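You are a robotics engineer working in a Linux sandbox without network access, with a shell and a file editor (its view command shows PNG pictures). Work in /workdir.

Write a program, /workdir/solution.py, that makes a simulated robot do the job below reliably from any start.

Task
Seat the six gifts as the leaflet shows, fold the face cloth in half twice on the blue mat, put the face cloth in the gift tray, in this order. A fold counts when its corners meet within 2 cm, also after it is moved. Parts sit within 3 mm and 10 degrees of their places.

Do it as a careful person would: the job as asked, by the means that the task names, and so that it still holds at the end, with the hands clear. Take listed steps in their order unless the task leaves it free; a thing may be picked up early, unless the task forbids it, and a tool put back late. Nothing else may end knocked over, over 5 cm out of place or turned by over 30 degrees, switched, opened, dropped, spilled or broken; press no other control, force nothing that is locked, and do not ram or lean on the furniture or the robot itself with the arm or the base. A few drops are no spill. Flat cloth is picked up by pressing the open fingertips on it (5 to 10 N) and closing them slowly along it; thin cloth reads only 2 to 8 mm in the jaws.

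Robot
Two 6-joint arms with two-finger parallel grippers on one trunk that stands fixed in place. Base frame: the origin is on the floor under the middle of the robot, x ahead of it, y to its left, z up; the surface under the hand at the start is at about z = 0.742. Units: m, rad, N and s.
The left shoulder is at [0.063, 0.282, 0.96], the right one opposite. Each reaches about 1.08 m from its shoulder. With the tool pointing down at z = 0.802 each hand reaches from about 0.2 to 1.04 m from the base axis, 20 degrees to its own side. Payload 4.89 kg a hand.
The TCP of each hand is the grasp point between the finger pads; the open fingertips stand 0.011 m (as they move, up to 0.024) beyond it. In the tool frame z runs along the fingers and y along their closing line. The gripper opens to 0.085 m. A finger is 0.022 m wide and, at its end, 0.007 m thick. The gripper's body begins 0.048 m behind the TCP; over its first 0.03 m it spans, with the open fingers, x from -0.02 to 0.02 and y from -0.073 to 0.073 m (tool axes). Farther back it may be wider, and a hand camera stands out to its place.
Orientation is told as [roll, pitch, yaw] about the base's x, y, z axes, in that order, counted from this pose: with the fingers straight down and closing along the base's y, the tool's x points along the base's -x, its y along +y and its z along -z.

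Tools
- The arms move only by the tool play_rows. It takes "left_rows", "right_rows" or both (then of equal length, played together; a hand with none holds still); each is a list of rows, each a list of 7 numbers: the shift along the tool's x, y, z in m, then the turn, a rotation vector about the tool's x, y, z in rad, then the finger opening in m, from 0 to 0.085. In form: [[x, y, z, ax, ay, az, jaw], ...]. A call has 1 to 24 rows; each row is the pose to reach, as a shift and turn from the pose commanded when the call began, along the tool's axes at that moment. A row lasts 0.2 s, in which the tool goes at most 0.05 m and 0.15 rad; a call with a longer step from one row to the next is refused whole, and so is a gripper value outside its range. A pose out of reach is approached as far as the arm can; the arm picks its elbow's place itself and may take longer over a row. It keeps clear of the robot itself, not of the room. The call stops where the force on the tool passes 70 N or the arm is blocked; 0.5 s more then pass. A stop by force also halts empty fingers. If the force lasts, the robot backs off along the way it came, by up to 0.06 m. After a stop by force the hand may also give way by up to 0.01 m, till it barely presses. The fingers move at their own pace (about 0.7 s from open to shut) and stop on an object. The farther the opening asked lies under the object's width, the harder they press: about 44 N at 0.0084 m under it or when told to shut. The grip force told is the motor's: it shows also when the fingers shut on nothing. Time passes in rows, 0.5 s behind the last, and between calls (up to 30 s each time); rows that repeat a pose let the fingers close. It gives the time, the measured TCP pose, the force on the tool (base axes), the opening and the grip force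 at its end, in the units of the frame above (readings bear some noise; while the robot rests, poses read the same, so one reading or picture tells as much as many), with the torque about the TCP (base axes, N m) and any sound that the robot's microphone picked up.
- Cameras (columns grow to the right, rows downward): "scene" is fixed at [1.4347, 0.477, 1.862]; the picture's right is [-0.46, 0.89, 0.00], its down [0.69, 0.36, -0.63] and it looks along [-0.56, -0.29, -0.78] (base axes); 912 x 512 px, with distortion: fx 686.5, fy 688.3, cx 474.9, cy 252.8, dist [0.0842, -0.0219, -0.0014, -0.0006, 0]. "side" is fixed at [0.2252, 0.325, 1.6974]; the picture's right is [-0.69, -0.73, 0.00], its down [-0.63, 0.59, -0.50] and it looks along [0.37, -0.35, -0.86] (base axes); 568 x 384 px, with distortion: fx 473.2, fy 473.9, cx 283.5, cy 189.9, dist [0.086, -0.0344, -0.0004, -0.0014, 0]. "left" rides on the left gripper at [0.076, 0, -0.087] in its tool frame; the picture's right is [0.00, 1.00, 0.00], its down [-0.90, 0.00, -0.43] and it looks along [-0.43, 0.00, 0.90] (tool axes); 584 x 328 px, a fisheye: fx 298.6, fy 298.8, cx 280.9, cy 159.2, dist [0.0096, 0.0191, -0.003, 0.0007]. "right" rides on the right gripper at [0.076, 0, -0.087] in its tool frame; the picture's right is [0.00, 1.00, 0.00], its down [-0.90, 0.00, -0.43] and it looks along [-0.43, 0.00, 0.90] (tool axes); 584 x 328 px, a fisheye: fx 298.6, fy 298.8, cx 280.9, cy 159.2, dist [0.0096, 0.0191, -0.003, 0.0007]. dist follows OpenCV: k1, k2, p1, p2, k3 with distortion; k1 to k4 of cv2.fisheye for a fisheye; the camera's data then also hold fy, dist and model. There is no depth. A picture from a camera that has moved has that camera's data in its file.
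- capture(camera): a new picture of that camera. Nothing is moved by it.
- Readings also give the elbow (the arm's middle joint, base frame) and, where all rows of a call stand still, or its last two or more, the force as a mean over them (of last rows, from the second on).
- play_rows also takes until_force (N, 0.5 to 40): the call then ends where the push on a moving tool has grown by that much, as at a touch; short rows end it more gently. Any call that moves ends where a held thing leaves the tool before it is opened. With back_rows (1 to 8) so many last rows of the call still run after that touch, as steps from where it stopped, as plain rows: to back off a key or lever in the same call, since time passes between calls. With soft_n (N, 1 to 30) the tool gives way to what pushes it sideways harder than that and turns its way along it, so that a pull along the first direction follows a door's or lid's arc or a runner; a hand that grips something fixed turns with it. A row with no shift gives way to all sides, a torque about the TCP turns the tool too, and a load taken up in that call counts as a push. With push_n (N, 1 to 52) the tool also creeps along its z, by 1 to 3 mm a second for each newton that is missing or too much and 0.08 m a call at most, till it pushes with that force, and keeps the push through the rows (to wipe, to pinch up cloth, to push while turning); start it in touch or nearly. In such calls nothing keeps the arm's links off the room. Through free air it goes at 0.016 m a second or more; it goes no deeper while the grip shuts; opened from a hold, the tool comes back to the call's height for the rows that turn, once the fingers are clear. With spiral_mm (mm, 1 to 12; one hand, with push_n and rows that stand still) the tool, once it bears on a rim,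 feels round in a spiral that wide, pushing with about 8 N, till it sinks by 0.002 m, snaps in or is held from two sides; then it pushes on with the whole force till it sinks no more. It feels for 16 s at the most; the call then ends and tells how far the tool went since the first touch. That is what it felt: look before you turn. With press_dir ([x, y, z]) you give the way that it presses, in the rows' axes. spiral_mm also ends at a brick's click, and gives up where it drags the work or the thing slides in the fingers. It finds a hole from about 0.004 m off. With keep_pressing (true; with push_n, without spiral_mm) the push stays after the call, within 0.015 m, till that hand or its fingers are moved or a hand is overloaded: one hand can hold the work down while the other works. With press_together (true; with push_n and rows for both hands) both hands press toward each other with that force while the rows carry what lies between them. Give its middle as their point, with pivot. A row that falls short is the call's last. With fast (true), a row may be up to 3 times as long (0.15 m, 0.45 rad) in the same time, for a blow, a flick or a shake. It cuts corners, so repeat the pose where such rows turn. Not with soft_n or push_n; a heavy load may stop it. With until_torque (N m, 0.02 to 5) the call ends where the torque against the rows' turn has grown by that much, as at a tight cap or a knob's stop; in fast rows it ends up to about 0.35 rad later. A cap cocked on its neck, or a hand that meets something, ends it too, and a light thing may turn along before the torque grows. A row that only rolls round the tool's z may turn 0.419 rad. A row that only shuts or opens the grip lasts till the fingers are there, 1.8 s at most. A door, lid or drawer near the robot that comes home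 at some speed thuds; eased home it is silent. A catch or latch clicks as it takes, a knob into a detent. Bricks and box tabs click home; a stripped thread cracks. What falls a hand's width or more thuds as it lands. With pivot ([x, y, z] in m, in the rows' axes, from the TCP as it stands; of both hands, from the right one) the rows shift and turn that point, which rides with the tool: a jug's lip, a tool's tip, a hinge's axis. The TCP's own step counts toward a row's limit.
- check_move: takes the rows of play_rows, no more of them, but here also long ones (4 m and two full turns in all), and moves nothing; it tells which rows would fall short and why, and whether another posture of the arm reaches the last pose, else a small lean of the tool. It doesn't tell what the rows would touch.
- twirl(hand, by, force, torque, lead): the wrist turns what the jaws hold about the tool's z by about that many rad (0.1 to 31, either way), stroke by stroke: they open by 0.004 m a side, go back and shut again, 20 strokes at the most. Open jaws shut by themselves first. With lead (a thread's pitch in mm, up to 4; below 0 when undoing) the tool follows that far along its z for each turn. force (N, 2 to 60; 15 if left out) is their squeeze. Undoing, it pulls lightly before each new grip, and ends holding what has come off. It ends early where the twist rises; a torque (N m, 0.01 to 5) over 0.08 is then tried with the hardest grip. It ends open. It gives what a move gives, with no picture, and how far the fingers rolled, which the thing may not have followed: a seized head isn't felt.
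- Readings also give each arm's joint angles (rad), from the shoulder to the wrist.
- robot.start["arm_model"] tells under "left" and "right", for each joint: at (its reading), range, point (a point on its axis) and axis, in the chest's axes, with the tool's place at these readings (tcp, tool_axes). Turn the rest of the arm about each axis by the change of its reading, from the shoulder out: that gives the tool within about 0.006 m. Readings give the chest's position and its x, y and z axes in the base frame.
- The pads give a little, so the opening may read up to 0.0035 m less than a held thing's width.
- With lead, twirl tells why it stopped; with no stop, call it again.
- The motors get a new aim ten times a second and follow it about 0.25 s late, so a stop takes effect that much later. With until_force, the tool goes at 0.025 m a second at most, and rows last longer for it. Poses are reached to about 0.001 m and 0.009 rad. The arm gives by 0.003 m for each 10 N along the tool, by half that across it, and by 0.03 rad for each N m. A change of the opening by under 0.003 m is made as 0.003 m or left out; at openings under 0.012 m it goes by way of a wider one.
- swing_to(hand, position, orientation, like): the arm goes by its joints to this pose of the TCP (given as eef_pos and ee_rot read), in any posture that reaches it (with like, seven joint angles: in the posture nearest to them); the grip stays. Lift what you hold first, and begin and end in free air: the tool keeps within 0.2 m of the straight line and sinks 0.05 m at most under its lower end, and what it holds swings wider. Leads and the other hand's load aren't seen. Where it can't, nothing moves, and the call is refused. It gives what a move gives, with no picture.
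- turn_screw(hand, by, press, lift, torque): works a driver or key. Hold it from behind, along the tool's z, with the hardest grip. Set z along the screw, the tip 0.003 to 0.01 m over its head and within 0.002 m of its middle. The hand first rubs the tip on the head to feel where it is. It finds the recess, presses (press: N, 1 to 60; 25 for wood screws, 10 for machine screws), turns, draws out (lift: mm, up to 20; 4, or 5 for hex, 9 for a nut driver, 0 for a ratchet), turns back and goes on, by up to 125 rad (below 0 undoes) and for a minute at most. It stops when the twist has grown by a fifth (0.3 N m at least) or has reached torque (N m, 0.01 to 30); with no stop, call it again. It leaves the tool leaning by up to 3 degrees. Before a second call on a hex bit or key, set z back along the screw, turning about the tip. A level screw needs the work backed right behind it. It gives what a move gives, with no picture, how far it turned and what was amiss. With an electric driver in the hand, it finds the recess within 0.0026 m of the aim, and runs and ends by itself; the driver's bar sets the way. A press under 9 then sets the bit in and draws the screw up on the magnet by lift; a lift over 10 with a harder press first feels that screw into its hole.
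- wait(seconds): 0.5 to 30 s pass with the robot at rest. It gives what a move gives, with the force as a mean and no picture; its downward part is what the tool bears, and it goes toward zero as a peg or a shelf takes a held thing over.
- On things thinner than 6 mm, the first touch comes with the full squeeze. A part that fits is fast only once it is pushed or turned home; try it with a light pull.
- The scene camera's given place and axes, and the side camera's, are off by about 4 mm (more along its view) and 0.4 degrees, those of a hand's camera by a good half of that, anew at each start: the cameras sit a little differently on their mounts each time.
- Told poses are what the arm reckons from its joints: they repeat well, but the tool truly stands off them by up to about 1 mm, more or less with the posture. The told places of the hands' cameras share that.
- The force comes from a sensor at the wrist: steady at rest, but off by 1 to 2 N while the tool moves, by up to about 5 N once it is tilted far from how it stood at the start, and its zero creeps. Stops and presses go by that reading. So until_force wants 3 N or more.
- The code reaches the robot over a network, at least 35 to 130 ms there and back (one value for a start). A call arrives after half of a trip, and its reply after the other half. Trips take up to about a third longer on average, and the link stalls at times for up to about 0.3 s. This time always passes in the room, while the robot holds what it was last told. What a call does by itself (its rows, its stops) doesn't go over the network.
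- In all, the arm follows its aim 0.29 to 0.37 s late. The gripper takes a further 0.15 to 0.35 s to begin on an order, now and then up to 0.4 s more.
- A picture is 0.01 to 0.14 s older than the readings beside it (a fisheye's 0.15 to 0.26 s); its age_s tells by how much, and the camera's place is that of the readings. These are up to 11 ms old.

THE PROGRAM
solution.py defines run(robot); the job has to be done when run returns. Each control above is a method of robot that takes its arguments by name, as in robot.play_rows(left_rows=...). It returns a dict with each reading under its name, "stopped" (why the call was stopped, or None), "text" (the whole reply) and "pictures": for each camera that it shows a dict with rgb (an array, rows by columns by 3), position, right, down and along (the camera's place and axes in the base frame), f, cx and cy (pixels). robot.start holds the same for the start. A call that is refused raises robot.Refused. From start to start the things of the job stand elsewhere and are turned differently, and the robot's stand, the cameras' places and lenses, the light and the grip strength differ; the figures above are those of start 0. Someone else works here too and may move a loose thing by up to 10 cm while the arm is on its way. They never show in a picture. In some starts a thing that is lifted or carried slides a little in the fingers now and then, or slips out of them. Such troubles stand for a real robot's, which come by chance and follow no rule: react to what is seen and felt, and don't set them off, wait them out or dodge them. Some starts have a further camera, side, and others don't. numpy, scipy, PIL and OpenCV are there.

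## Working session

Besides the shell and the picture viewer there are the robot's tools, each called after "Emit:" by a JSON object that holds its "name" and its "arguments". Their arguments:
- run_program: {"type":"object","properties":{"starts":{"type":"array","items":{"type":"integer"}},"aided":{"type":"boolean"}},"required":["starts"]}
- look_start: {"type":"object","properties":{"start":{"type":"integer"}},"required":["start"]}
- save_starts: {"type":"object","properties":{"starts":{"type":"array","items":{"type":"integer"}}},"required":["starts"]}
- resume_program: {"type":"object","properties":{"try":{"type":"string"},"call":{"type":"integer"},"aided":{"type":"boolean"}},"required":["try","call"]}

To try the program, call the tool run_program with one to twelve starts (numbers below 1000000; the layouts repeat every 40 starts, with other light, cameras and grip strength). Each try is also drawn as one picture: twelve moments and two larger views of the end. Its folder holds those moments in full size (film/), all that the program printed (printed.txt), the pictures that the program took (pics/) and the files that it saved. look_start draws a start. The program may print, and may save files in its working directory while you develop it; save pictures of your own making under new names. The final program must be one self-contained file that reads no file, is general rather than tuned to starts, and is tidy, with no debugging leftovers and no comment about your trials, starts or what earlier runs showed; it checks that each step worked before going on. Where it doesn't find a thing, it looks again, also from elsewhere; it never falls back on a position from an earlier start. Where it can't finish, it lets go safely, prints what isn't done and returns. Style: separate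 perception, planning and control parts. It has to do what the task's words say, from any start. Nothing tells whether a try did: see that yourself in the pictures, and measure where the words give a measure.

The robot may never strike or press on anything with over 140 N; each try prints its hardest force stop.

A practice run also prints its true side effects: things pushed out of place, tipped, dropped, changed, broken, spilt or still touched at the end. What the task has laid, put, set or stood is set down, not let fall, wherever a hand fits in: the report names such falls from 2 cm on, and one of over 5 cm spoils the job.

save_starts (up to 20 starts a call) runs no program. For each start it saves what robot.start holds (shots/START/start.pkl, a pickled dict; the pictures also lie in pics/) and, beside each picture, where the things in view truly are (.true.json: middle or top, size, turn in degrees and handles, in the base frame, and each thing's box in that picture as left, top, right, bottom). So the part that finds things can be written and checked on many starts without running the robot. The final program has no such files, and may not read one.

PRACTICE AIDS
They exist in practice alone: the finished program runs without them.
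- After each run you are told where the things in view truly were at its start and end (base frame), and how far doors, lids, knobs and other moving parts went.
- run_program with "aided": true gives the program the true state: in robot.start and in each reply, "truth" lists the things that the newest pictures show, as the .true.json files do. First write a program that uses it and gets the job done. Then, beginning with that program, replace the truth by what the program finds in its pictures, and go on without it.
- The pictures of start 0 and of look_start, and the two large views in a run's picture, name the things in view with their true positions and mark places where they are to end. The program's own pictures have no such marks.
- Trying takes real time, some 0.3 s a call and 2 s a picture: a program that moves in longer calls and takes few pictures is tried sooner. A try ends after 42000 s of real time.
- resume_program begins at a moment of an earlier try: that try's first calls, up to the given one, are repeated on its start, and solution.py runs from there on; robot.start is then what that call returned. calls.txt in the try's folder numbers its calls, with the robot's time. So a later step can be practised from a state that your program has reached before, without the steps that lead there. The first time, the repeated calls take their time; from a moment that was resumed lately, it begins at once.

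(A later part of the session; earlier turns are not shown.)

```bash
cd /workdir && cat exp/q2.py && wc -l src/*.py
```

```text
T0=time.time(); MINUTES=100
def uvb(q):
    u,v=unit(q[0]-q[3]+q[1]-q[2]),q[0]-q[1]; return np.array([u,leftward(u)*np.sign(leftward(u)@v)]).T
def tell(tag,q,**x):
    K=KK(); P=K[:,:2]; a=(P-P[0])@uvb(q); log('X',tag,'u',mm(a[1:,0]),'v',mm(a[1:,1]),'z',mm(K[:,2]-TABLE),'S%.0f D%.0f'%(norm(P[:,None]-P).max()*1000,norm(K[:,None]-K).max()*1000),x); ev('tell',tag=tag,K=K,quad=q.copy(),**x)
def snap(h,tag,q):
    A=ST['arms']; ST['eyes'].robot.capture(camera=h); tell(tag,q,F=round(float(A.force(h)[2]-ST['f0'][h]),1),w=round(A.width(h)*1e3,1),g=A.readings[h+'_grip_force'])
VARS={'A':(.027,.020,.002,0),'B':(.020,.014,.002,0),'C':(.03,0.,.006,2),'D':(.020,0.,.006,0)}
_ss=stow_stroke
def stow_stroke(stack,place):
    k=_ss(stack,place); _,w,low,_=VARS[ST['var']]; f=lambda L:[x._replace(opening=max(x.opening,w)) for x in L]
    dn=lambda x:x._replace(point=x.point+UP*(low-.006))
    return k._replace(take=f(k.take),lead=f(k.lead[:-1]+[dn(k.lead[-1])]),leave=[dn(k.leave[0]),k.leave[1]])
def stow(s,cloth,stack):
    global SQUEEZE_DEPTH
    persist(s.arms,partial(s.eyes.view_insert,HANDS,0.0,0.25),3,'tray')
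    ST['k']=ST.get('k',ST['n'])+1; var=ST['var']=list(VARS)[ST['k']%len(VARS)]; SQUEEZE_DEPTH,_,_,roll=VARS[var]
    plan=plan_stowing(s.bench,np.roll(fitted_quad(cloth.outline,stack),roll,0) if roll else stack)
    if not plan:
        log('X no plan',var); var=ST['var']='A'; SQUEEZE_DEPTH,_,_,roll=VARS[var]; plan=plan_stowing(s.bench,stack)
    SQUEEZE_DEPTH=.027
    if not plan: raise Setback('no plan')
    P,H,A=plan.handling,s.hands,s.arms; h=list(P.strokes)[0]; H.get_ready(P,cloth); tell('pre',stack,var=var); T=P.poses('take'); place=np.roll(plan.place,-roll,0)
    H.touch(T); snap(h,'touch',stack); H.close(T); ST.update(w=[round(A.width(h)*1e3,1)],tk=[tips(T[h][1])]); snap(h,'shut',stack)
    W=P.poses('lead')[h]; H.lead({h:W[:3]},.012); s.eyes.robot.capture(camera='scene'); tell('hang',stack)
    H.lead({h:W[3:]},.012); snap(h,'laid',place); L=P.poses('leave')[h]
    A.follow({h:L[:1]},step=.003,turn=.05); A.follow({h:L[1:]},step=.01); A.rise(h,CLOTH_HOVER); s.bench.cloth=place
    return place
ClothFolder.stow=stow; after(ClothFolder,'stow')
_hb=hem_between
def hem_between(a,b,o):
    r=_hb(a,b,o); D=norm(own()[:,None,:2]-[a.point,b.point]); return (r[0]+.3 if D.min(0).max()<.012 and D.argmin(0).sum()%2 and r[0]>.02 else 0.3*r[0]*(D.min(0).max()<.03)*(D.argmin(0).sum()%2)),r[1]
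def cs(s,place):
    try: cloth,q=s.eyes.find_folded(place,5)
    except Setback: tell('end',place); tell('pat',place); raise
    tell('end',q); s.pat(cloth,q,5)
    with suppress(Setback): s.eyes.hems_at(q,0,5)
    tell('pat',q); log('DONE min',round((time.time()-T0)/60))
    if time.time()-T0<(MINUTES-20)*60:
        s.top_corners=[Corner(KK()[3,:2],bisector(q,0),np.pi/4,1.,True)]; raise Setback('again')
    return q
ClothFolder.check_stowed=cs; after(ClothFolder,'check_stowed'); CORNER_GAP=.024
_fc=Eyes.find_cloth
def fc2(s,*a):
    if not a and time.time()-T0>MINUTES*60: raise Unfinished('time')
    return _fc(s,*a)
Eyes.find_cloth=fc2
    75 src/00_head.py
    90 src/10_geometry.py
   405 src/20_see.py
   138 src/22_see_lie.py
   197 src/25_see_cloth.py
   472 src/40_plan.py
   424 src/45_plan_cloth.py
   652 src/60_control.py
   231 src/65_control_cloth.py
    21 src/90_run.py
  2705 total
```

```bash
cd /workdir; sed -n 25,50p runs/066_start564/log.txt | cut -c1-500; grep -n -E "^ *(16[5-9]|17[0-9]|18[0-2])\b" runs/066_start564/calls.txt | cut -c1-260
```

```text
[122 t292] honey soap left [4.712 0.    0.    0.02 ]  err [0.1 0.1] -0deg foot 0.742 tilt 0
[131 t312]    touch -0.4 [-0.6  0.1 -0.1]
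[135 t317]    seated err [0.3 0.5] 1deg foot 0.766 tilt 0
[135 t317] mount left [ 0.3  0.9 -0.4 -1.6  0.4 -1.2] tray [0.4779 0.0562 3.032 ] [[0.478, 0.057, 0.759]]
[137 t321] sea salt soap left [4.712 0.    0.    0.02 ]  err [-0.7 -0.6] -1deg foot 0.742 tilt 0
[146 t342]    touch -0.2 [-0.5  0.4  0.2]
[150 t347]    seated err [-0.2 -0.5] -0deg foot 0.766 tilt 0
[155 t361] CHECK 6 []
[155 t361] mount left [ 0.3  0.9 -0.4 -1.6  0.4 -1.2] tray [0.4783 0.0566 3.0335] [[0.479, 0.057, 0.759]]
[155 t361] mount right [ 3.3  0.9  2.2 -3.   2.8 -1.9] tray [0.4783 0.0566 3.0335] [[0.479, 0.057, 0.759]]
[157 t372] cloth area 0.25 true 0.23 sides [126  61 143 100] diag [186  94] cand 
[160 t381]    aim [('l', 1, 31)]
[163 t388]    pinch [('l', 6.6, 14, 'tilt 0.30')]
[170 t405] cloth area 0.42 true 0.39 sides [ 27 173 192 150] diag [150 144] cand 3:84/0.7 1:2/0.8 2:67/0.2 2:72/0.2 2:2/0.9 0:4/0.3 3:28/0.4
[172 t412]    aim [('l', 2, 25)]
[175 t422]    grope [('l', 21.1, 30, 'tilt 0.00')]
[176 t423] STOP stopped in row 3 (left hand): the force on the tool passed its limit at 96 N (the readings are from after the stop); the commanded pose is now the measured one
[176 t423] play !! stopped in row 3 (left hand): the force on the tool passed its limit a
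[181 t430] tray lost
[181 t430] cloth area 0.47 true 0.42 sides [ 27 183 223 201] diag [161 197] cand 1:112/0.6 1:7/0.8 2:2/0.9 0:5/0.5 1:19/0.3 3:19/0.7
[184 t438]    aim [('l', 2, 25), ('r', 1, 41)]
[187 t446]    pinch [('r', 12.1, 32, 'tilt 0.15')]
[190 t455]    grope [('l', 6.6, 24, 'tilt 0.00')]
[193 t466]    taut 221 [4.1, 4.1] [ 5 11] [0, 1]
[203 t489] cloth area 0.73 true 0.69 sides [103 246 250 209] diag [274 279] cand 1:2/0.9 3:4/0.4 2:2/0.8 0:10/0.3 0:41/0.4
[206 t500]    aim [('l', 2, 24), ('r', 3, 20)]
165:165 396.8 s play_rows
166:166 398.6 s play_rows
167:167 400.9 s play_rows
168:168 402.3 s play_rows
169:169 405.3 s play_rows
170:170 405.8 s capture
171:171 412.1 s play_rows
172:172 412.5 s capture
173:173 414.1 s play_rows
174:174 416.5 s play_rows
175:175 421.7 s play_rows
176:176 422.8 s play_rows
177:177 424.4 s play_rows
178:178 426.0 s play_rows
179:179 427.1 s play_rows
180:180 429.6 s play_rows
181:181 430.0 s capture
182:182 433.7 s play_rows
```

```bash
cd /workdir && cat src/00_head.py src/10_geometry.py src/20_see.py
```

```text
"""Pack the face care gift tray: seat six gifts, fold the face cloth twice, lay it in the tray.

The file has five parts: the things of the job, geometry, perception, planning and control.
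Lengths are in metres, angles in radians, and a flat pose is (x, y, yaw) in the base frame.
"""
import itertools
import time
from collections import namedtuple
from contextlib import suppress
from functools import partial

import cv2
import numpy as np
from scipy import ndimage
from scipy.optimize import least_squares
from scipy.signal import find_peaks
from scipy.spatial.transform import Rotation

# ======================================================================================
# The things of the job
# ======================================================================================

HANDS = ("left", "right")
TABLE = 0.742
MAT = np.array([0.744, 0.456])

# The leaflet is an A3 sheet on a stand that leans back from the mat.
LEAFLET_WIDTH, LEAFLET_DEPTH, LEAFLET_HEIGHT = 0.42, 0.14, 0.263

# In the tray's frame y points from the insert to the compartment for the cloth.
TRAY = np.array([0.21, 0.29])
TRAY_RIM = TABLE + 0.035
TRAY_FLOOR = TABLE + 0.004
INSERT_TOP = TABLE + 0.034
POCKET_FLOOR = TABLE + 0.024
INSERT = (-0.1014, 0.1014, -0.1416, -0.0356)
COMPARTMENT = (-0.099, 0.099, -0.033, 0.139)

# period: the turn after which a gift looks the same again (0 for a round one).
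# pocket: its place in the tray's frame, as the leaflet shows it.
# coat: the colours of its body and of its lid or cap.
# bands: the colours of its top along its length, as (colour, width, from, to).
Gift = namedtuple("Gift", "name width length height period pocket coat bands")
GIFTS = (
    Gift("face cream jar", 0.048, 0.048, 0.036, 0, (-0.0698, -0.0885), ("white", "metal"),
         (("silver", 0.048, -0.024, 0.024),)),
    Gift("serum bottle", 0.028, 0.075, 0.024, 2 * np.pi, (-0.0154, -0.0885), ("navy", "yellow"),
         (("yellow", 0.023, 0.017, 0.0375), ("white", 0.023, -0.0295, 0.0078))),
    Gift("eye cream pot", 0.034, 0.034, 0.029, 0, (0.0318, -0.0635), ("mint", "deep green"),
         (("green", 0.034, -0.017, 0.017),)),
    Gift("lip balm pot", 0.028, 0.028, 0.028, 0, (0.0318, -0.1145), ("white", "red"),
         (("red", 0.028, -0.014, 0.014),)),
    Gift("honey soap", 0.030, 0.040, 0.025, np.pi, (0.0770, -0.0633), ("yellow", "yellow"),
         (("yellow", 0.03, 0.0083, 0.02), ("white", 0.03, -0.0083, 0.0083),
          ("yellow", 0.03, -0.02, -0.0083))),
    Gift("sea salt soap", 0.030, 0.040, 0.025, np.pi, (0.0770, -0.1137), ("azure", "azure"),
         (("azure", 0.03, 0.0083, 0.02), ("white", 0.03, -0.0083, 0.0083),
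          ("azure", 0.03, -0.02, -0.0083))),
)
# Where a gift is: its flat pose and the height that it stands on.
Spot = namedtuple("Spot", "pose foot")
# How a gift lies that may have tipped over: its middle, and its own axes as columns.
Lie = namedtuple("Lie", "centre axes")

CLOTH = 0.25
# Corners have to meet within 2 cm; this leaves room for the error in measuring them.
CORNER_GAP = 0.018
# With the tray's floor under it, the folded cloth stands as high as this many layers.
IN_TRAY = 5


class Unfinished(Exception):
    """A step of the job could not be done."""


# ======================================================================================
# Geometry
# ======================================================================================

UP = np.array([0.0, 0.0, 1.0])


def norm(v):
    return np.sqrt(np.square(v).sum(-1))


def unit(v):
    v = np.asarray(v, float)
    return v / np.maximum(norm(v), 1e-12)[..., None]


def wrap(angle, period=2 * np.pi):
    return (angle + period / 2) % period - period / 2


def heading(v):
    return np.arctan2(v[1], v[0])


def direction(angle):
    return np.stack([np.cos(angle), np.sin(angle)], -1)


def leftward(v):
    return np.stack([-v[..., 1], v[..., 0]], -1)


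def turned(points, angle):
    c, s = np.cos(angle), np.sin(angle)
    return np.asarray(points, float) @ np.array([[c, s], [-s, c]])


def spin(angle):
    """The matrix, or matrices, of a turn about the vertical."""
    return Rotation.from_rotvec(np.multiply.outer(angle, UP)).as_matrix()


def to_world(pose, points):
    return turned(points, pose[2]) + pose[:2]


def to_local(pose, points):
    return turned(np.asarray(points, float)[..., :2] - pose[:2], -pose[2])


def at_height(points, z=0.0):
    points = np.asarray(points, float)[..., :2]
    return np.concatenate([points, np.broadcast_to(z, points.shape[:-1])[..., None]], -1)


def box(x0, x1, y0, y1):
    """The corners of a rectangle, counterclockwise."""
    return np.array([[x0, y0], [x1, y0], [x1, y1], [x0, y1]])


def centred_box(size):
    return box(-size[0] / 2, size[0] / 2, -size[1] / 2, size[1] / 2)


def disc(diameter):
    return direction(np.linspace(0, 2 * np.pi, 48, endpoint=False)) * diameter / 2


def box_distance(pose, size, points):
    """How far points lie outside a rectangle; below zero inside it."""
    over = np.abs(to_local(pose, points)) - np.asarray(size) / 2
    return norm(np.maximum(over, 0)) + np.minimum(over.max(-1), 0)


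def bisector(quad, k):
    """The heading that halves a corner of a quadrilateral."""
    return heading(unit(quad[k - 1] - quad[k]) + unit(quad[k - 3] - quad[k]))


def along_outline(polygon, spacing, trim=0.0):
    """Points on a counterclockwise polygon with their outward normals."""
    points, normals = [], []
    for a, b in zip(polygon, np.roll(polygon, -1, 0)):
        way, length = unit(b - a), norm(b - a) - 2 * trim
        count = max(1, int(round(length / spacing)))
        points += [a + way * (trim + length * (k + 0.5) / count) for k in range(count)]
        normals += [-leftward(way)] * count
    return np.array(points), np.array(normals)


# ======================================================================================
# Perception
# ======================================================================================

# Chroma is (log red/green, log blue/green). Pictures are balanced so that the mat has this one.
MAT_CHROMA = np.array([-0.23, 0.19])

# Each colour: hue and its tolerance in degrees, least and most saturation, least and most
# log brightness over the mat's.
COLOURS = {
    "mat": (140, 25, 0.16, 0.45, -0.9, 0.4),
    "purple": (62, 22, 0.22, 0.9, -1.0, 1.0),
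    "cream": (290, 45, 0.07, 0.35, -0.1, 2.0),
    "pink": (12, 24, 0.17, 0.75, -1.0, 2.0),
    "white": (0, 180, -1.0, 0.18, -0.1, 2.0),
    "silver": (0, 180, -1.0, 0.18, -0.3, 2.0),
    "green": (218, 28, 0.2, 3.0, -0.8, 2.0),
    "red": (4, 22, 0.5, 3.0, -1.0, 2.0),
    "yellow": (285, 25, 0.3, 3.0, -1.0, 2.0),
    "azure": (155, 18, 0.46, 3.0, -0.8, 2.0),
    "navy": (113, 25, 0.14, 3.0, -1.8, 0.6),
    "mint": (228, 28, 0.09, 0.36, -0.5, 2.0),
    "deep green": (222, 28, 0.36, 3.0, -1.5, 2.0),
    "metal": (0, 180, -1.0, 3.0, -3.0, 0.35),
}

# Mixes of red, green and blue that are higher on a colour than on what may lie around it.
CONTRASTS = {
    "purple": (0, -1, 1), "silver": (0, 1, -1), "white": (0.25, 0, 0.25), "green": (-0.5, 1, -0.5),
    "red": (0.5, -0.5, 0), "yellow": (0.25, 0.25, -0.5), "azure": (-0.7, 0.2, 0.5),
    "cream": (0.6, 0, -0.25),
}


class View:
    """A picture with its camera's model and its balanced colours."""

    def __init__(self, picture, balance=None, mount=None, opening=None):
        self.picture = picture
        self.origin = np.array(picture["position"], float)
        self.axes = np.array([picture[k] for k in ("right", "down", "along")], float)
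        self.mount = np.zeros(6) if mount is None else mount
        self.rgb = np.asarray(picture["rgb"], np.float32)
        logs = np.log(cv2.GaussianBlur(self.rgb, (0, 0), 0.7) + 4)
        tone = np.dstack([logs[..., 0] - logs[..., 1], logs[..., 2] - logs[..., 1], logs.mean(-1)])
        self.balance = self._balance(tone, balance)
        self.tone = (tone - self.balance).astype(np.float32)
        self.clear = np.ones(tone.shape[:2], np.float32)
        self.bare_mat = np.zeros(tone.shape[:2], np.uint8)
        if opening is not None:
            self._hide_fingers(opening)
        self._masks = {}

    @staticmethod
    def _cast(pixels):
        """The balance with which most of a picture is grey and, if it shows, much of it is the mat."""
        bins = np.arange(-1, 1, 0.02)
        grey, mat = (ndimage.gaussian_filter(np.histogram2d(*(pixels[:, :2] - chroma).T, bins)[0], 2)
                     for chroma in (0, MAT_CHROMA))
        cell = np.unravel_index(np.argmax(grey * (mat + 0.002 * mat.max())), grey.shape)
        return np.array([*bins[list(cell)] + 0.01, 4.65])

    def _balance(self, tone, earlier):
        pixels = tone[::3, ::3].reshape(-1, 3)
        guess = self._cast(pixels) if earlier is None else earlier
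        centre = guess[:2] + MAT_CHROMA
        for radius in (0.13, 0.1, 0.08):
            near = pixels[norm(pixels[:, :2] - centre[:2]) < radius]
            if len(near) < 0.02 * len(pixels):
                return guess
            centre = np.median(near, 0)
        return centre - [*MAT_CHROMA, 0.0]

    def _hide_fingers(self, opening):
        tool = self.axes.T @ CAMERA_AXES
        half, tip = opening / 2, finger_reach(opening)
        pad = [(x, y, z) for x in (-0.0125, 0.013) for y, z in (
            (half - 0.001, tip + 0.002), (half + 0.01, tip + 0.002), (half + 0.016, -0.02),
            (half - 0.001, -0.02))]
        link = [(x, y, z) for x in (-0.014, 0.016) for y, z in (
            (half, tip - 0.04), (half + 0.022, tip - 0.04), (0.072, -0.06), (0.012, -0.06))]
        for part, side in itertools.product((pad, link), (1, -1)):
            corners = self.origin + (np.array(part) * [1, side, 1] - CAMERA_PLACE) @ tool.T
            hull = cv2.convexHull(self.project(corners).astype(np.int32))
            cv2.fillConvexPoly(self.clear, hull, 0.0)

    def project(self, points, mount=None):
        """The pixels at which points of the base frame appear."""
        mount = self.mount if mount is None else mount
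        seen = (np.asarray(points, float) - self.origin) @ self.axes.T - mount[:3]
        x, y, z = np.moveaxis(seen + np.cross(seen, mount[3:]), -1, 0)
        lens = self.picture
        k = list(lens.get("dist", ())) + [0.0] * 5
        if lens.get("model") == "fisheye":
            off_axis = np.maximum(np.hypot(x, y), 1e-9)
            angle = np.minimum(np.arctan2(off_axis, z), 1.6)
            t = angle ** 2
            scale = angle * (1 + t * (k[0] + t * (k[1] + t * (k[2] + t * k[3])))) / off_axis
            u, v = x * scale, y * scale
        else:
            a, b = np.clip(np.stack([x, y]) / np.maximum(z, 1e-3), -3, 3)
            t = np.minimum(a * a + b * b, 2.0)
            scale = 1 + t * (k[0] + t * (k[1] + t * k[4]))
            u = a * scale + 2 * k[2] * a * b + k[3] * (t + 2 * a * a)
            v = b * scale + 2 * k[3] * a * b + k[2] * (t + 2 * b * b)
        return np.stack([lens["f"] * u + lens["cx"], lens.get("fy", lens["f"]) * v + lens["cy"]], -1)

    def mask(self, colour):
        """Where the picture has this colour; "seen" is all that the fingers leave clear."""
        if colour == "seen":
            return self.clear
        if colour not in self._masks:
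            hue, spread, pale, vivid, dark, bright = COLOURS[colour]
            u, v, level = np.moveaxis(self.tone, -1, 0)
            strength = np.hypot(u, v)
            match = ((np.abs(wrap(np.arctan2(v, u) - np.radians(hue))) <= np.radians(spread))
                     & (strength > pale) & (strength < vivid) & (level > dark) & (level < bright))
            self._masks[colour] = self.clear * (match | self._bleached() if colour == "pink" else match)
        return self._masks[colour]

    def _bleached(self):
        """Where glare has paled the cloth: it still has a tinge, or it lies where only the mat could be."""
        (u, v, level), (red, green, _) = np.moveaxis(self.tone, -1, 0), np.moveaxis(self.rgb, -1, 0)
        pale, glaring = (level > 0.2) & (u > np.maximum(ndimage.maximum_filter(u, 7) - 0.17, -0.08)), red > 243
        tinged = pale & (u > 0.1) & (v > 0.02) & (v < 0.8 * u) | glaring & (u > 0.02) & (v > 0.04)
        return tinged & (green < 247) | (pale | glaring) & (self.bare_mat > 0)

    def mark_bare_mat(self, mat, tray):
        """Note the part of the picture in which nothing but the mat and the cloth can show."""
        edge = at_height(to_world(mat, along_outline(centred_box(MAT - 0.05), 0.02)[0]), TABLE)
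        walls = to_world(tray, along_outline(centred_box(TRAY + 0.03), 0.01)[0])
        hidden = self.project(np.vstack([at_height(walls, z) for z in (TABLE, TABLE + 0.06)]))
        cv2.fillPoly(self.bare_mat, [np.int32(self.project(edge))], 1)
        cv2.fillConvexPoly(self.bare_mat, cv2.convexHull(np.int32(hidden)), 0)

    def shade(self):
        return np.log(self.rgb @ np.float32([0.25, 0.6, 0.15]) + 4)

    def contrast(self, colour):
        red, blue, level = self.balance
        gains = np.exp((red + blue) / 3 - level - np.array([red, 0.0, blue]))
        return self.rgb @ np.float32(gains * CONTRASTS[colour])


def sample(image, pixels):
    pixels = pixels.astype(np.float32)
    return cv2.remap(image, pixels[..., 0], pixels[..., 1], cv2.INTER_LINEAR)


class Chart:
    """A grid on a level plane, onto which pictures are drawn as if seen from straight above."""

    def __init__(self, pose, size, cell):
        self.pose, self.cell = np.asarray(pose, float), cell
        self.half = np.round(np.asarray(size) / 2 / cell).astype(int)
        columns, rows = (np.arange(2 * h + 1) for h in self.half)
        self.points = self.place(np.stack(np.meshgrid(columns, rows), -1))

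    def place(self, cells):
        return to_world(self.pose, (np.asarray(cells) - self.half) * self.cell)

    def cells(self, points):
        return to_local(self.pose, points) / self.cell + self.half

    def index(self, points):
        """The rows and columns of the cells that are nearest to points."""
        cells = np.clip(self.cells(points) + 0.5, 0, 2 * self.half).astype(int)
        return cells[..., 1], cells[..., 0]

    def draw(self, view, colours, z):
        pixels = view.project(at_height(self.points, z))
        return {colour: sample(view.mask(colour), pixels) for colour in colours}

    def cover(self, layer, polygon, angle):
        """For each cell: the layer's sum under the polygon put there, as an area."""
        corners = turned(polygon, angle - self.pose[2]) / self.cell
        reach = np.ceil(np.abs(corners).max(0)).astype(int)
        fine = np.zeros(4 * (2 * reach[::-1] + 1), np.float32)
        cv2.fillConvexPoly(fine, np.round((corners + reach) * 4 + 1.5).astype(np.int32), 1.0)
        kernel = cv2.resize(fine, None, fx=0.25, fy=0.25, interpolation=cv2.INTER_AREA)
        kernel *= area(polygon) / kernel.sum()
        return cv2.filter2D(layer, -1, kernel, borderType=cv2.BORDER_CONSTANT)

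    def best(self, score, angles):
        """The pose with the highest score, where score(angle) rates every cell."""
        found = []
        for angle in angles:
            _, top, _, cell = cv2.minMaxLoc(score(angle))
            found.append((top, np.array([*self.place(cell), angle])))
        return max(found, key=lambda f: f[0])

    def search(self, score, period, step):
        if not period:
            return self.best(score, [0.0])
        _, pose = self.best(score, np.arange(0, period, step))
        return self.best(score, pose[2] + np.linspace(-0.8, 0.8, 9) * step)


def area(polygon):
    return cv2.contourArea(np.asarray(polygon, np.float32))


def find_mat(views):
    chart = Chart((0.75, 0.0, 0.0), (1.5, 2.0), 0.005)
    layers = [chart.draw(view, ("mat", "seen"), TABLE) for view in views]
    blue, seen = (np.max([layer[k] for layer in layers], 0) for k in ("mat", "seen"))
    votes = 1.6 * blue - 0.6 * seen
    score, pose = chart.search(lambda a: chart.cover(votes, centred_box(MAT), a), np.pi, 0.05)
    return pose if score > 0.3 * MAT.prod() else None


def find_tray(view, mat, earlier=None):
    """A score from 0 to 1 and the tray's rough pose, turned about as it was earlier."""
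    chart = Chart(mat, MAT + 0.2, 0.003)
    layer = chart.draw(view, ("purple", "cream", "mat"), INSERT_TOP)
    insert, compartment = box(*INSERT), box(*COMPARTMENT)

    def score(angle):
        if earlier is not None and np.cos(angle - earlier[2]) < 0:
            return np.zeros_like(layer["mat"])
        purple = chart.cover(layer["purple"] - layer["mat"], insert, angle) / area(insert)
        cream = chart.cover(layer["cream"] - layer["mat"], compartment, angle) / area(compartment)
        return purple * (0.75 + 0.25 * cream)

    return chart.search(score, 2 * np.pi, 0.1)


def leaflet_side(views, mat):
    """At which long side of the mat the leaflet stands: 1 for the mat's +y, or -1."""
    rim, outward = along_outline(box(-0.5, 0.5, 0, 1), 0.1)
    spots = np.stack([rim - 0.04 * outward, rim + 0.04 * outward])
    flat, z = spots * [LEAFLET_WIDTH, LEAFLET_DEPTH], TABLE + spots[..., 1] * LEAFLET_HEIGHT
    guesses = list(itertools.product((1, -1), np.arange(-0.2, 0.21, 0.015),
                                     np.arange(-0.01, 0.051, 0.01), np.arange(-0.09, 0.091, 0.03)))
    points = np.array([
        at_height(to_world(mat, side * to_world(np.array([x, MAT[1] / 2 + gap, twist]), flat)), z)
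        for side, x, gap, twist in guesses])
    scores = np.zeros(len(guesses))
    for view in views:
        pixels = view.project(points).reshape(len(guesses), -1, 2)
        paper = view.mask("white") * np.clip(view.tone[..., 2], 0, 0.6)
        bright, seen = (sample(image, pixels).reshape(len(guesses), 2, -1)
                        for image in (paper, view.clear))
        scores += (np.clip(bright[:, 0] - bright[:, 1], -0.2, 0.2) * seen.min(1)).mean(1)
    return guesses[scores.argmax()][0]


def top_outline(gift, margin=0.0):
    if not gift.period:
        return disc(gift.width + 2 * margin)
    return centred_box(np.array([gift.width, gift.length]) + 2 * margin)


def band_outline(gift, band):
    _, width, start, end = band
    return box(-width / 2, width / 2, start, end) if gift.period else disc(width)


def find_gift(view, gift, chart, foot, allowed):
    """Match the colours of the gift's top; gives a score from 0 to 1 and the pose."""
    own = {band[0] for band in gift.bands}
    layer = chart.draw(view, own | {"seen"}, foot + gift.height)
    alike = np.max([layer[colour] for colour in own] + [0.6 * (1 - layer["seen"])], 0)
    inner, outer = top_outline(gift, 0.003), top_outline(gift, 0.011)

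    def score(angle):
        shares = [chart.cover(layer[band[0]], band_outline(gift, band), angle)
                  / area(band_outline(gift, band)) for band in gift.bands]
        around = chart.cover(alike, outer, angle) - chart.cover(alike, inner, angle)
        inside = np.prod(np.clip(shares, 0, 1), 0) ** (1 / len(shares))
        return np.float32(allowed * inside * (1 - around / (area(outer) - area(inner))))

    return chart.search(score, gift.period, 0.2)


Edge = namedtuple("Edge", "points normals z colour")


def trace_edge(view, edge, pose, span):
    """Look for a modelled edge along its normals.

    Gives the pixels found, the normals in the picture, which points are in view and which of
    those show an edge.
    """
    steps = np.linspace(-span, span, 2 * int(span / 0.00025) + 1)
    lines = edge.points[:, None] + edge.normals[:, None] * steps[:, None]
    pixels = view.project(at_height(to_world(pose, lines), edge.z))
    fall = -ndimage.gaussian_filter1d(sample(view.contrast(edge.colour), pixels), 2.5, order=1)
    peak = np.clip(fall.argmax(1), 1, len(steps) - 2)
    rows = np.arange(len(peak))
    before, top, after = (fall[rows, peak + k] for k in (-1, 0, 1))
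    across = (pixels[rows, peak + 1] - pixels[rows, peak - 1]) / 2
    fraction = np.clip((after - before) / np.maximum(2 * (2 * top - before - after), 1e-9), -1, 1)
    in_view = sample(view.clear, pixels).min(1) > 0.99
    found = pixels[rows, peak] + fraction[:, None] * across
    return found, unit(across), in_view, in_view & (top > 0.012)


def fit_edges(shots, pose, spans, fit_mount=False):
    """Refine a pose, and if asked the camera's mount, so that modelled edges meet those seen.

    shots are pairs of a view and an edge. Gives the pose, the mount, and for each shot how many
    points agree with the fit and how many are in view.
    """
    guess = np.concatenate([pose, shots[0][0].mount])
    doubt = np.array([0.02, 0.02, 0.3] + [0.0015] * 3 + [0.002] * 3)[:9 if fit_mount else 3]
    change = np.zeros(len(doubt))

    def state(change):
        return guess + np.pad(change * doubt, (0, 9 - len(doubt)))

    def misses(change):
        q = state(change)
        return [((view.project(at_height(to_world(q, edge.points), edge.z), q[3:]) - found)
                 * across).sum(1)[shown]
                for (view, edge), (found, across, _, shown) in zip(shots, traces)]

    def costs(change):
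        miss, scale = np.concatenate(misses(change)), span / 0.0025
        return np.concatenate([np.sign(miss) * scale * np.log1p((miss / scale) ** 2) ** 0.5, change])

    for span in spans:
        for view, _ in shots:
            view.mount = state(change)[3:]
        traces = [trace_edge(view, edge, state(change), span) for view, edge in shots]
        change = least_squares(costs, change, max_nfev=30).x
    counts = [((np.abs(miss) < 1.3).sum(), trace[2].sum())
              for miss, trace in zip(misses(change), traces)]
    return state(change)[:3], state(change)[3:], np.array(counts)


def tray_shots(view, tray):
    """The insert's outline (its inner side's foot, if that shows) and the tray's far rims."""
    camera, shots = to_local(tray, view.origin), []
    for outline, colour, top in ((box(*INSERT), "purple", INSERT_TOP),
                                 (centred_box(TRAY), "cream", TRAY_RIM)):
        points, normals = along_outline(outline, 0.004, 0.004)
        facing = ((camera - points) * normals).sum(1) > 0
        for outward in ((0, -1), (1, 0), (0, 1), (-1, 0)):
            side = (normals @ outward > 0.5) & ~(facing & (colour == "cream"))
            z = TRAY_FLOOR if outward == (0, 1) and facing[side].any() else top
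            shots.append((view, Edge(points[side], normals[side], z, colour)))
    return [(view, edge) for view, edge in shots if len(edge.points)]


def measure_tray(view, tray):
    """The tray's exact pose from a close view, or None if it is not about where it was."""
    shots = tray_shots(view, tray)
    pose, _, counts = fit_edges(shots, tray, (0.008, 0.004, 0.002))
    ends = np.array([abs(edge.normals[0, 0]) > 0.5 for _, edge in shots])
    chart = Chart(pose, (0.4, 0.5), 0.003)
    purple = chart.draw(view, ["purple"], INSERT_TOP)["purple"]
    x, y = np.moveaxis(to_local(pose, chart.points), -1, 0)
    stray = (np.abs(x) > INSERT[1] + 0.006) | (y < INSERT[2] - 0.006) | (y > INSERT[3] + 0.025)
    agrees = all(agreeing >= max(10, 0.35 * in_view)
                 for agreeing, in_view in (counts[ends].sum(0), counts[~ends].sum(0)))
    return pose if agrees and purple[stray].sum() < 0.1 * purple.sum() else None


def gift_edges(gift, pose, foot, camera):
    """The edges of a gift's top, less those whose side shows behind them."""
    edges, top = [], foot + gift.height
    for band in gift.bands:
        points, normals = along_outline(band_outline(gift, band), 0.0015, 0.002 * bool(gift.period))
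        slant = ((to_local(pose, camera) - points) * normals).sum(1) / (camera[2] - top)
        inner = box_distance(np.zeros(3), (gift.width, gift.length), points + 0.002 * normals) < 0
        keep = (slant < 0.05) | (inner & bool(gift.period))
        edges.append(Edge(points[keep], normals[keep], top, band[0]))
    return edges


def measure_gift(view, gift, spot):
    """The gift's exact spot from a close view, or None if its top does not show there."""
    edges = gift_edges(gift, spot.pose, spot.foot, view.origin)
    pose, _, counts = fit_edges([(view, edge) for edge in edges], spot.pose, (0.005, 0.003, 0.002))
    agreeing, in_view = counts.sum(0)
    return Spot(pose, spot.foot) if agreeing > max(10, 0.3 * in_view) else None


def sits_in(views, gift, pocket):
    """Whether a gift is down in its pocket; views from two sides also tell its height."""
    chart = Chart(pocket.pose, (0.13, 0.13), 0.001)
    rows, offsets = [(0, 0, 0.05)], [0.0]
    rim = at_height(to_world(pocket.pose, along_outline(top_outline(gift), 0.005)[0]), pocket.foot + gift.height)
    shown = [sample(view.clear, view.project(rim)[None]).mean() for view in views]
    for view in itertools.compress(views, np.array(shown) > min(0.9, max(shown, default=1) - 0.01)):
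        score, _ = find_gift(view, gift, chart, pocket.foot, norm(chart.points - pocket.pose[:2]) < 0.004)
        spot = measure_gift(view, gift, pocket) if score > 0.2 else None
        if spot is None:
            continue
        if gift.period and abs(wrap(spot.pose[2] - pocket.pose[2], gift.period)) > np.radians(8):
            return False
        ray = at_height(spot.pose, pocket.foot + gift.height) - view.origin
        rows += [(1, 0, -ray[0] / ray[2]), (0, 1, -ray[1] / ray[2])]
        offsets += list(spot.pose[:2] - pocket.pose[:2])
    miss = np.linalg.lstsq(np.array(rows), np.array(offsets), rcond=None)[0]
    return len(rows) > 1 and norm(miss[:2]) < 0.0027 and miss[2] < 0.004


def spot_gift(view, gift, chart, tray):
    """A score from 0 to 1 and the likeliest spot of a gift that stands on the table."""
    score, pose = find_gift(view, gift, chart, TABLE, box_distance(tray, TRAY, chart.points) > 0)
    return score, Spot(pose, TABLE)
```

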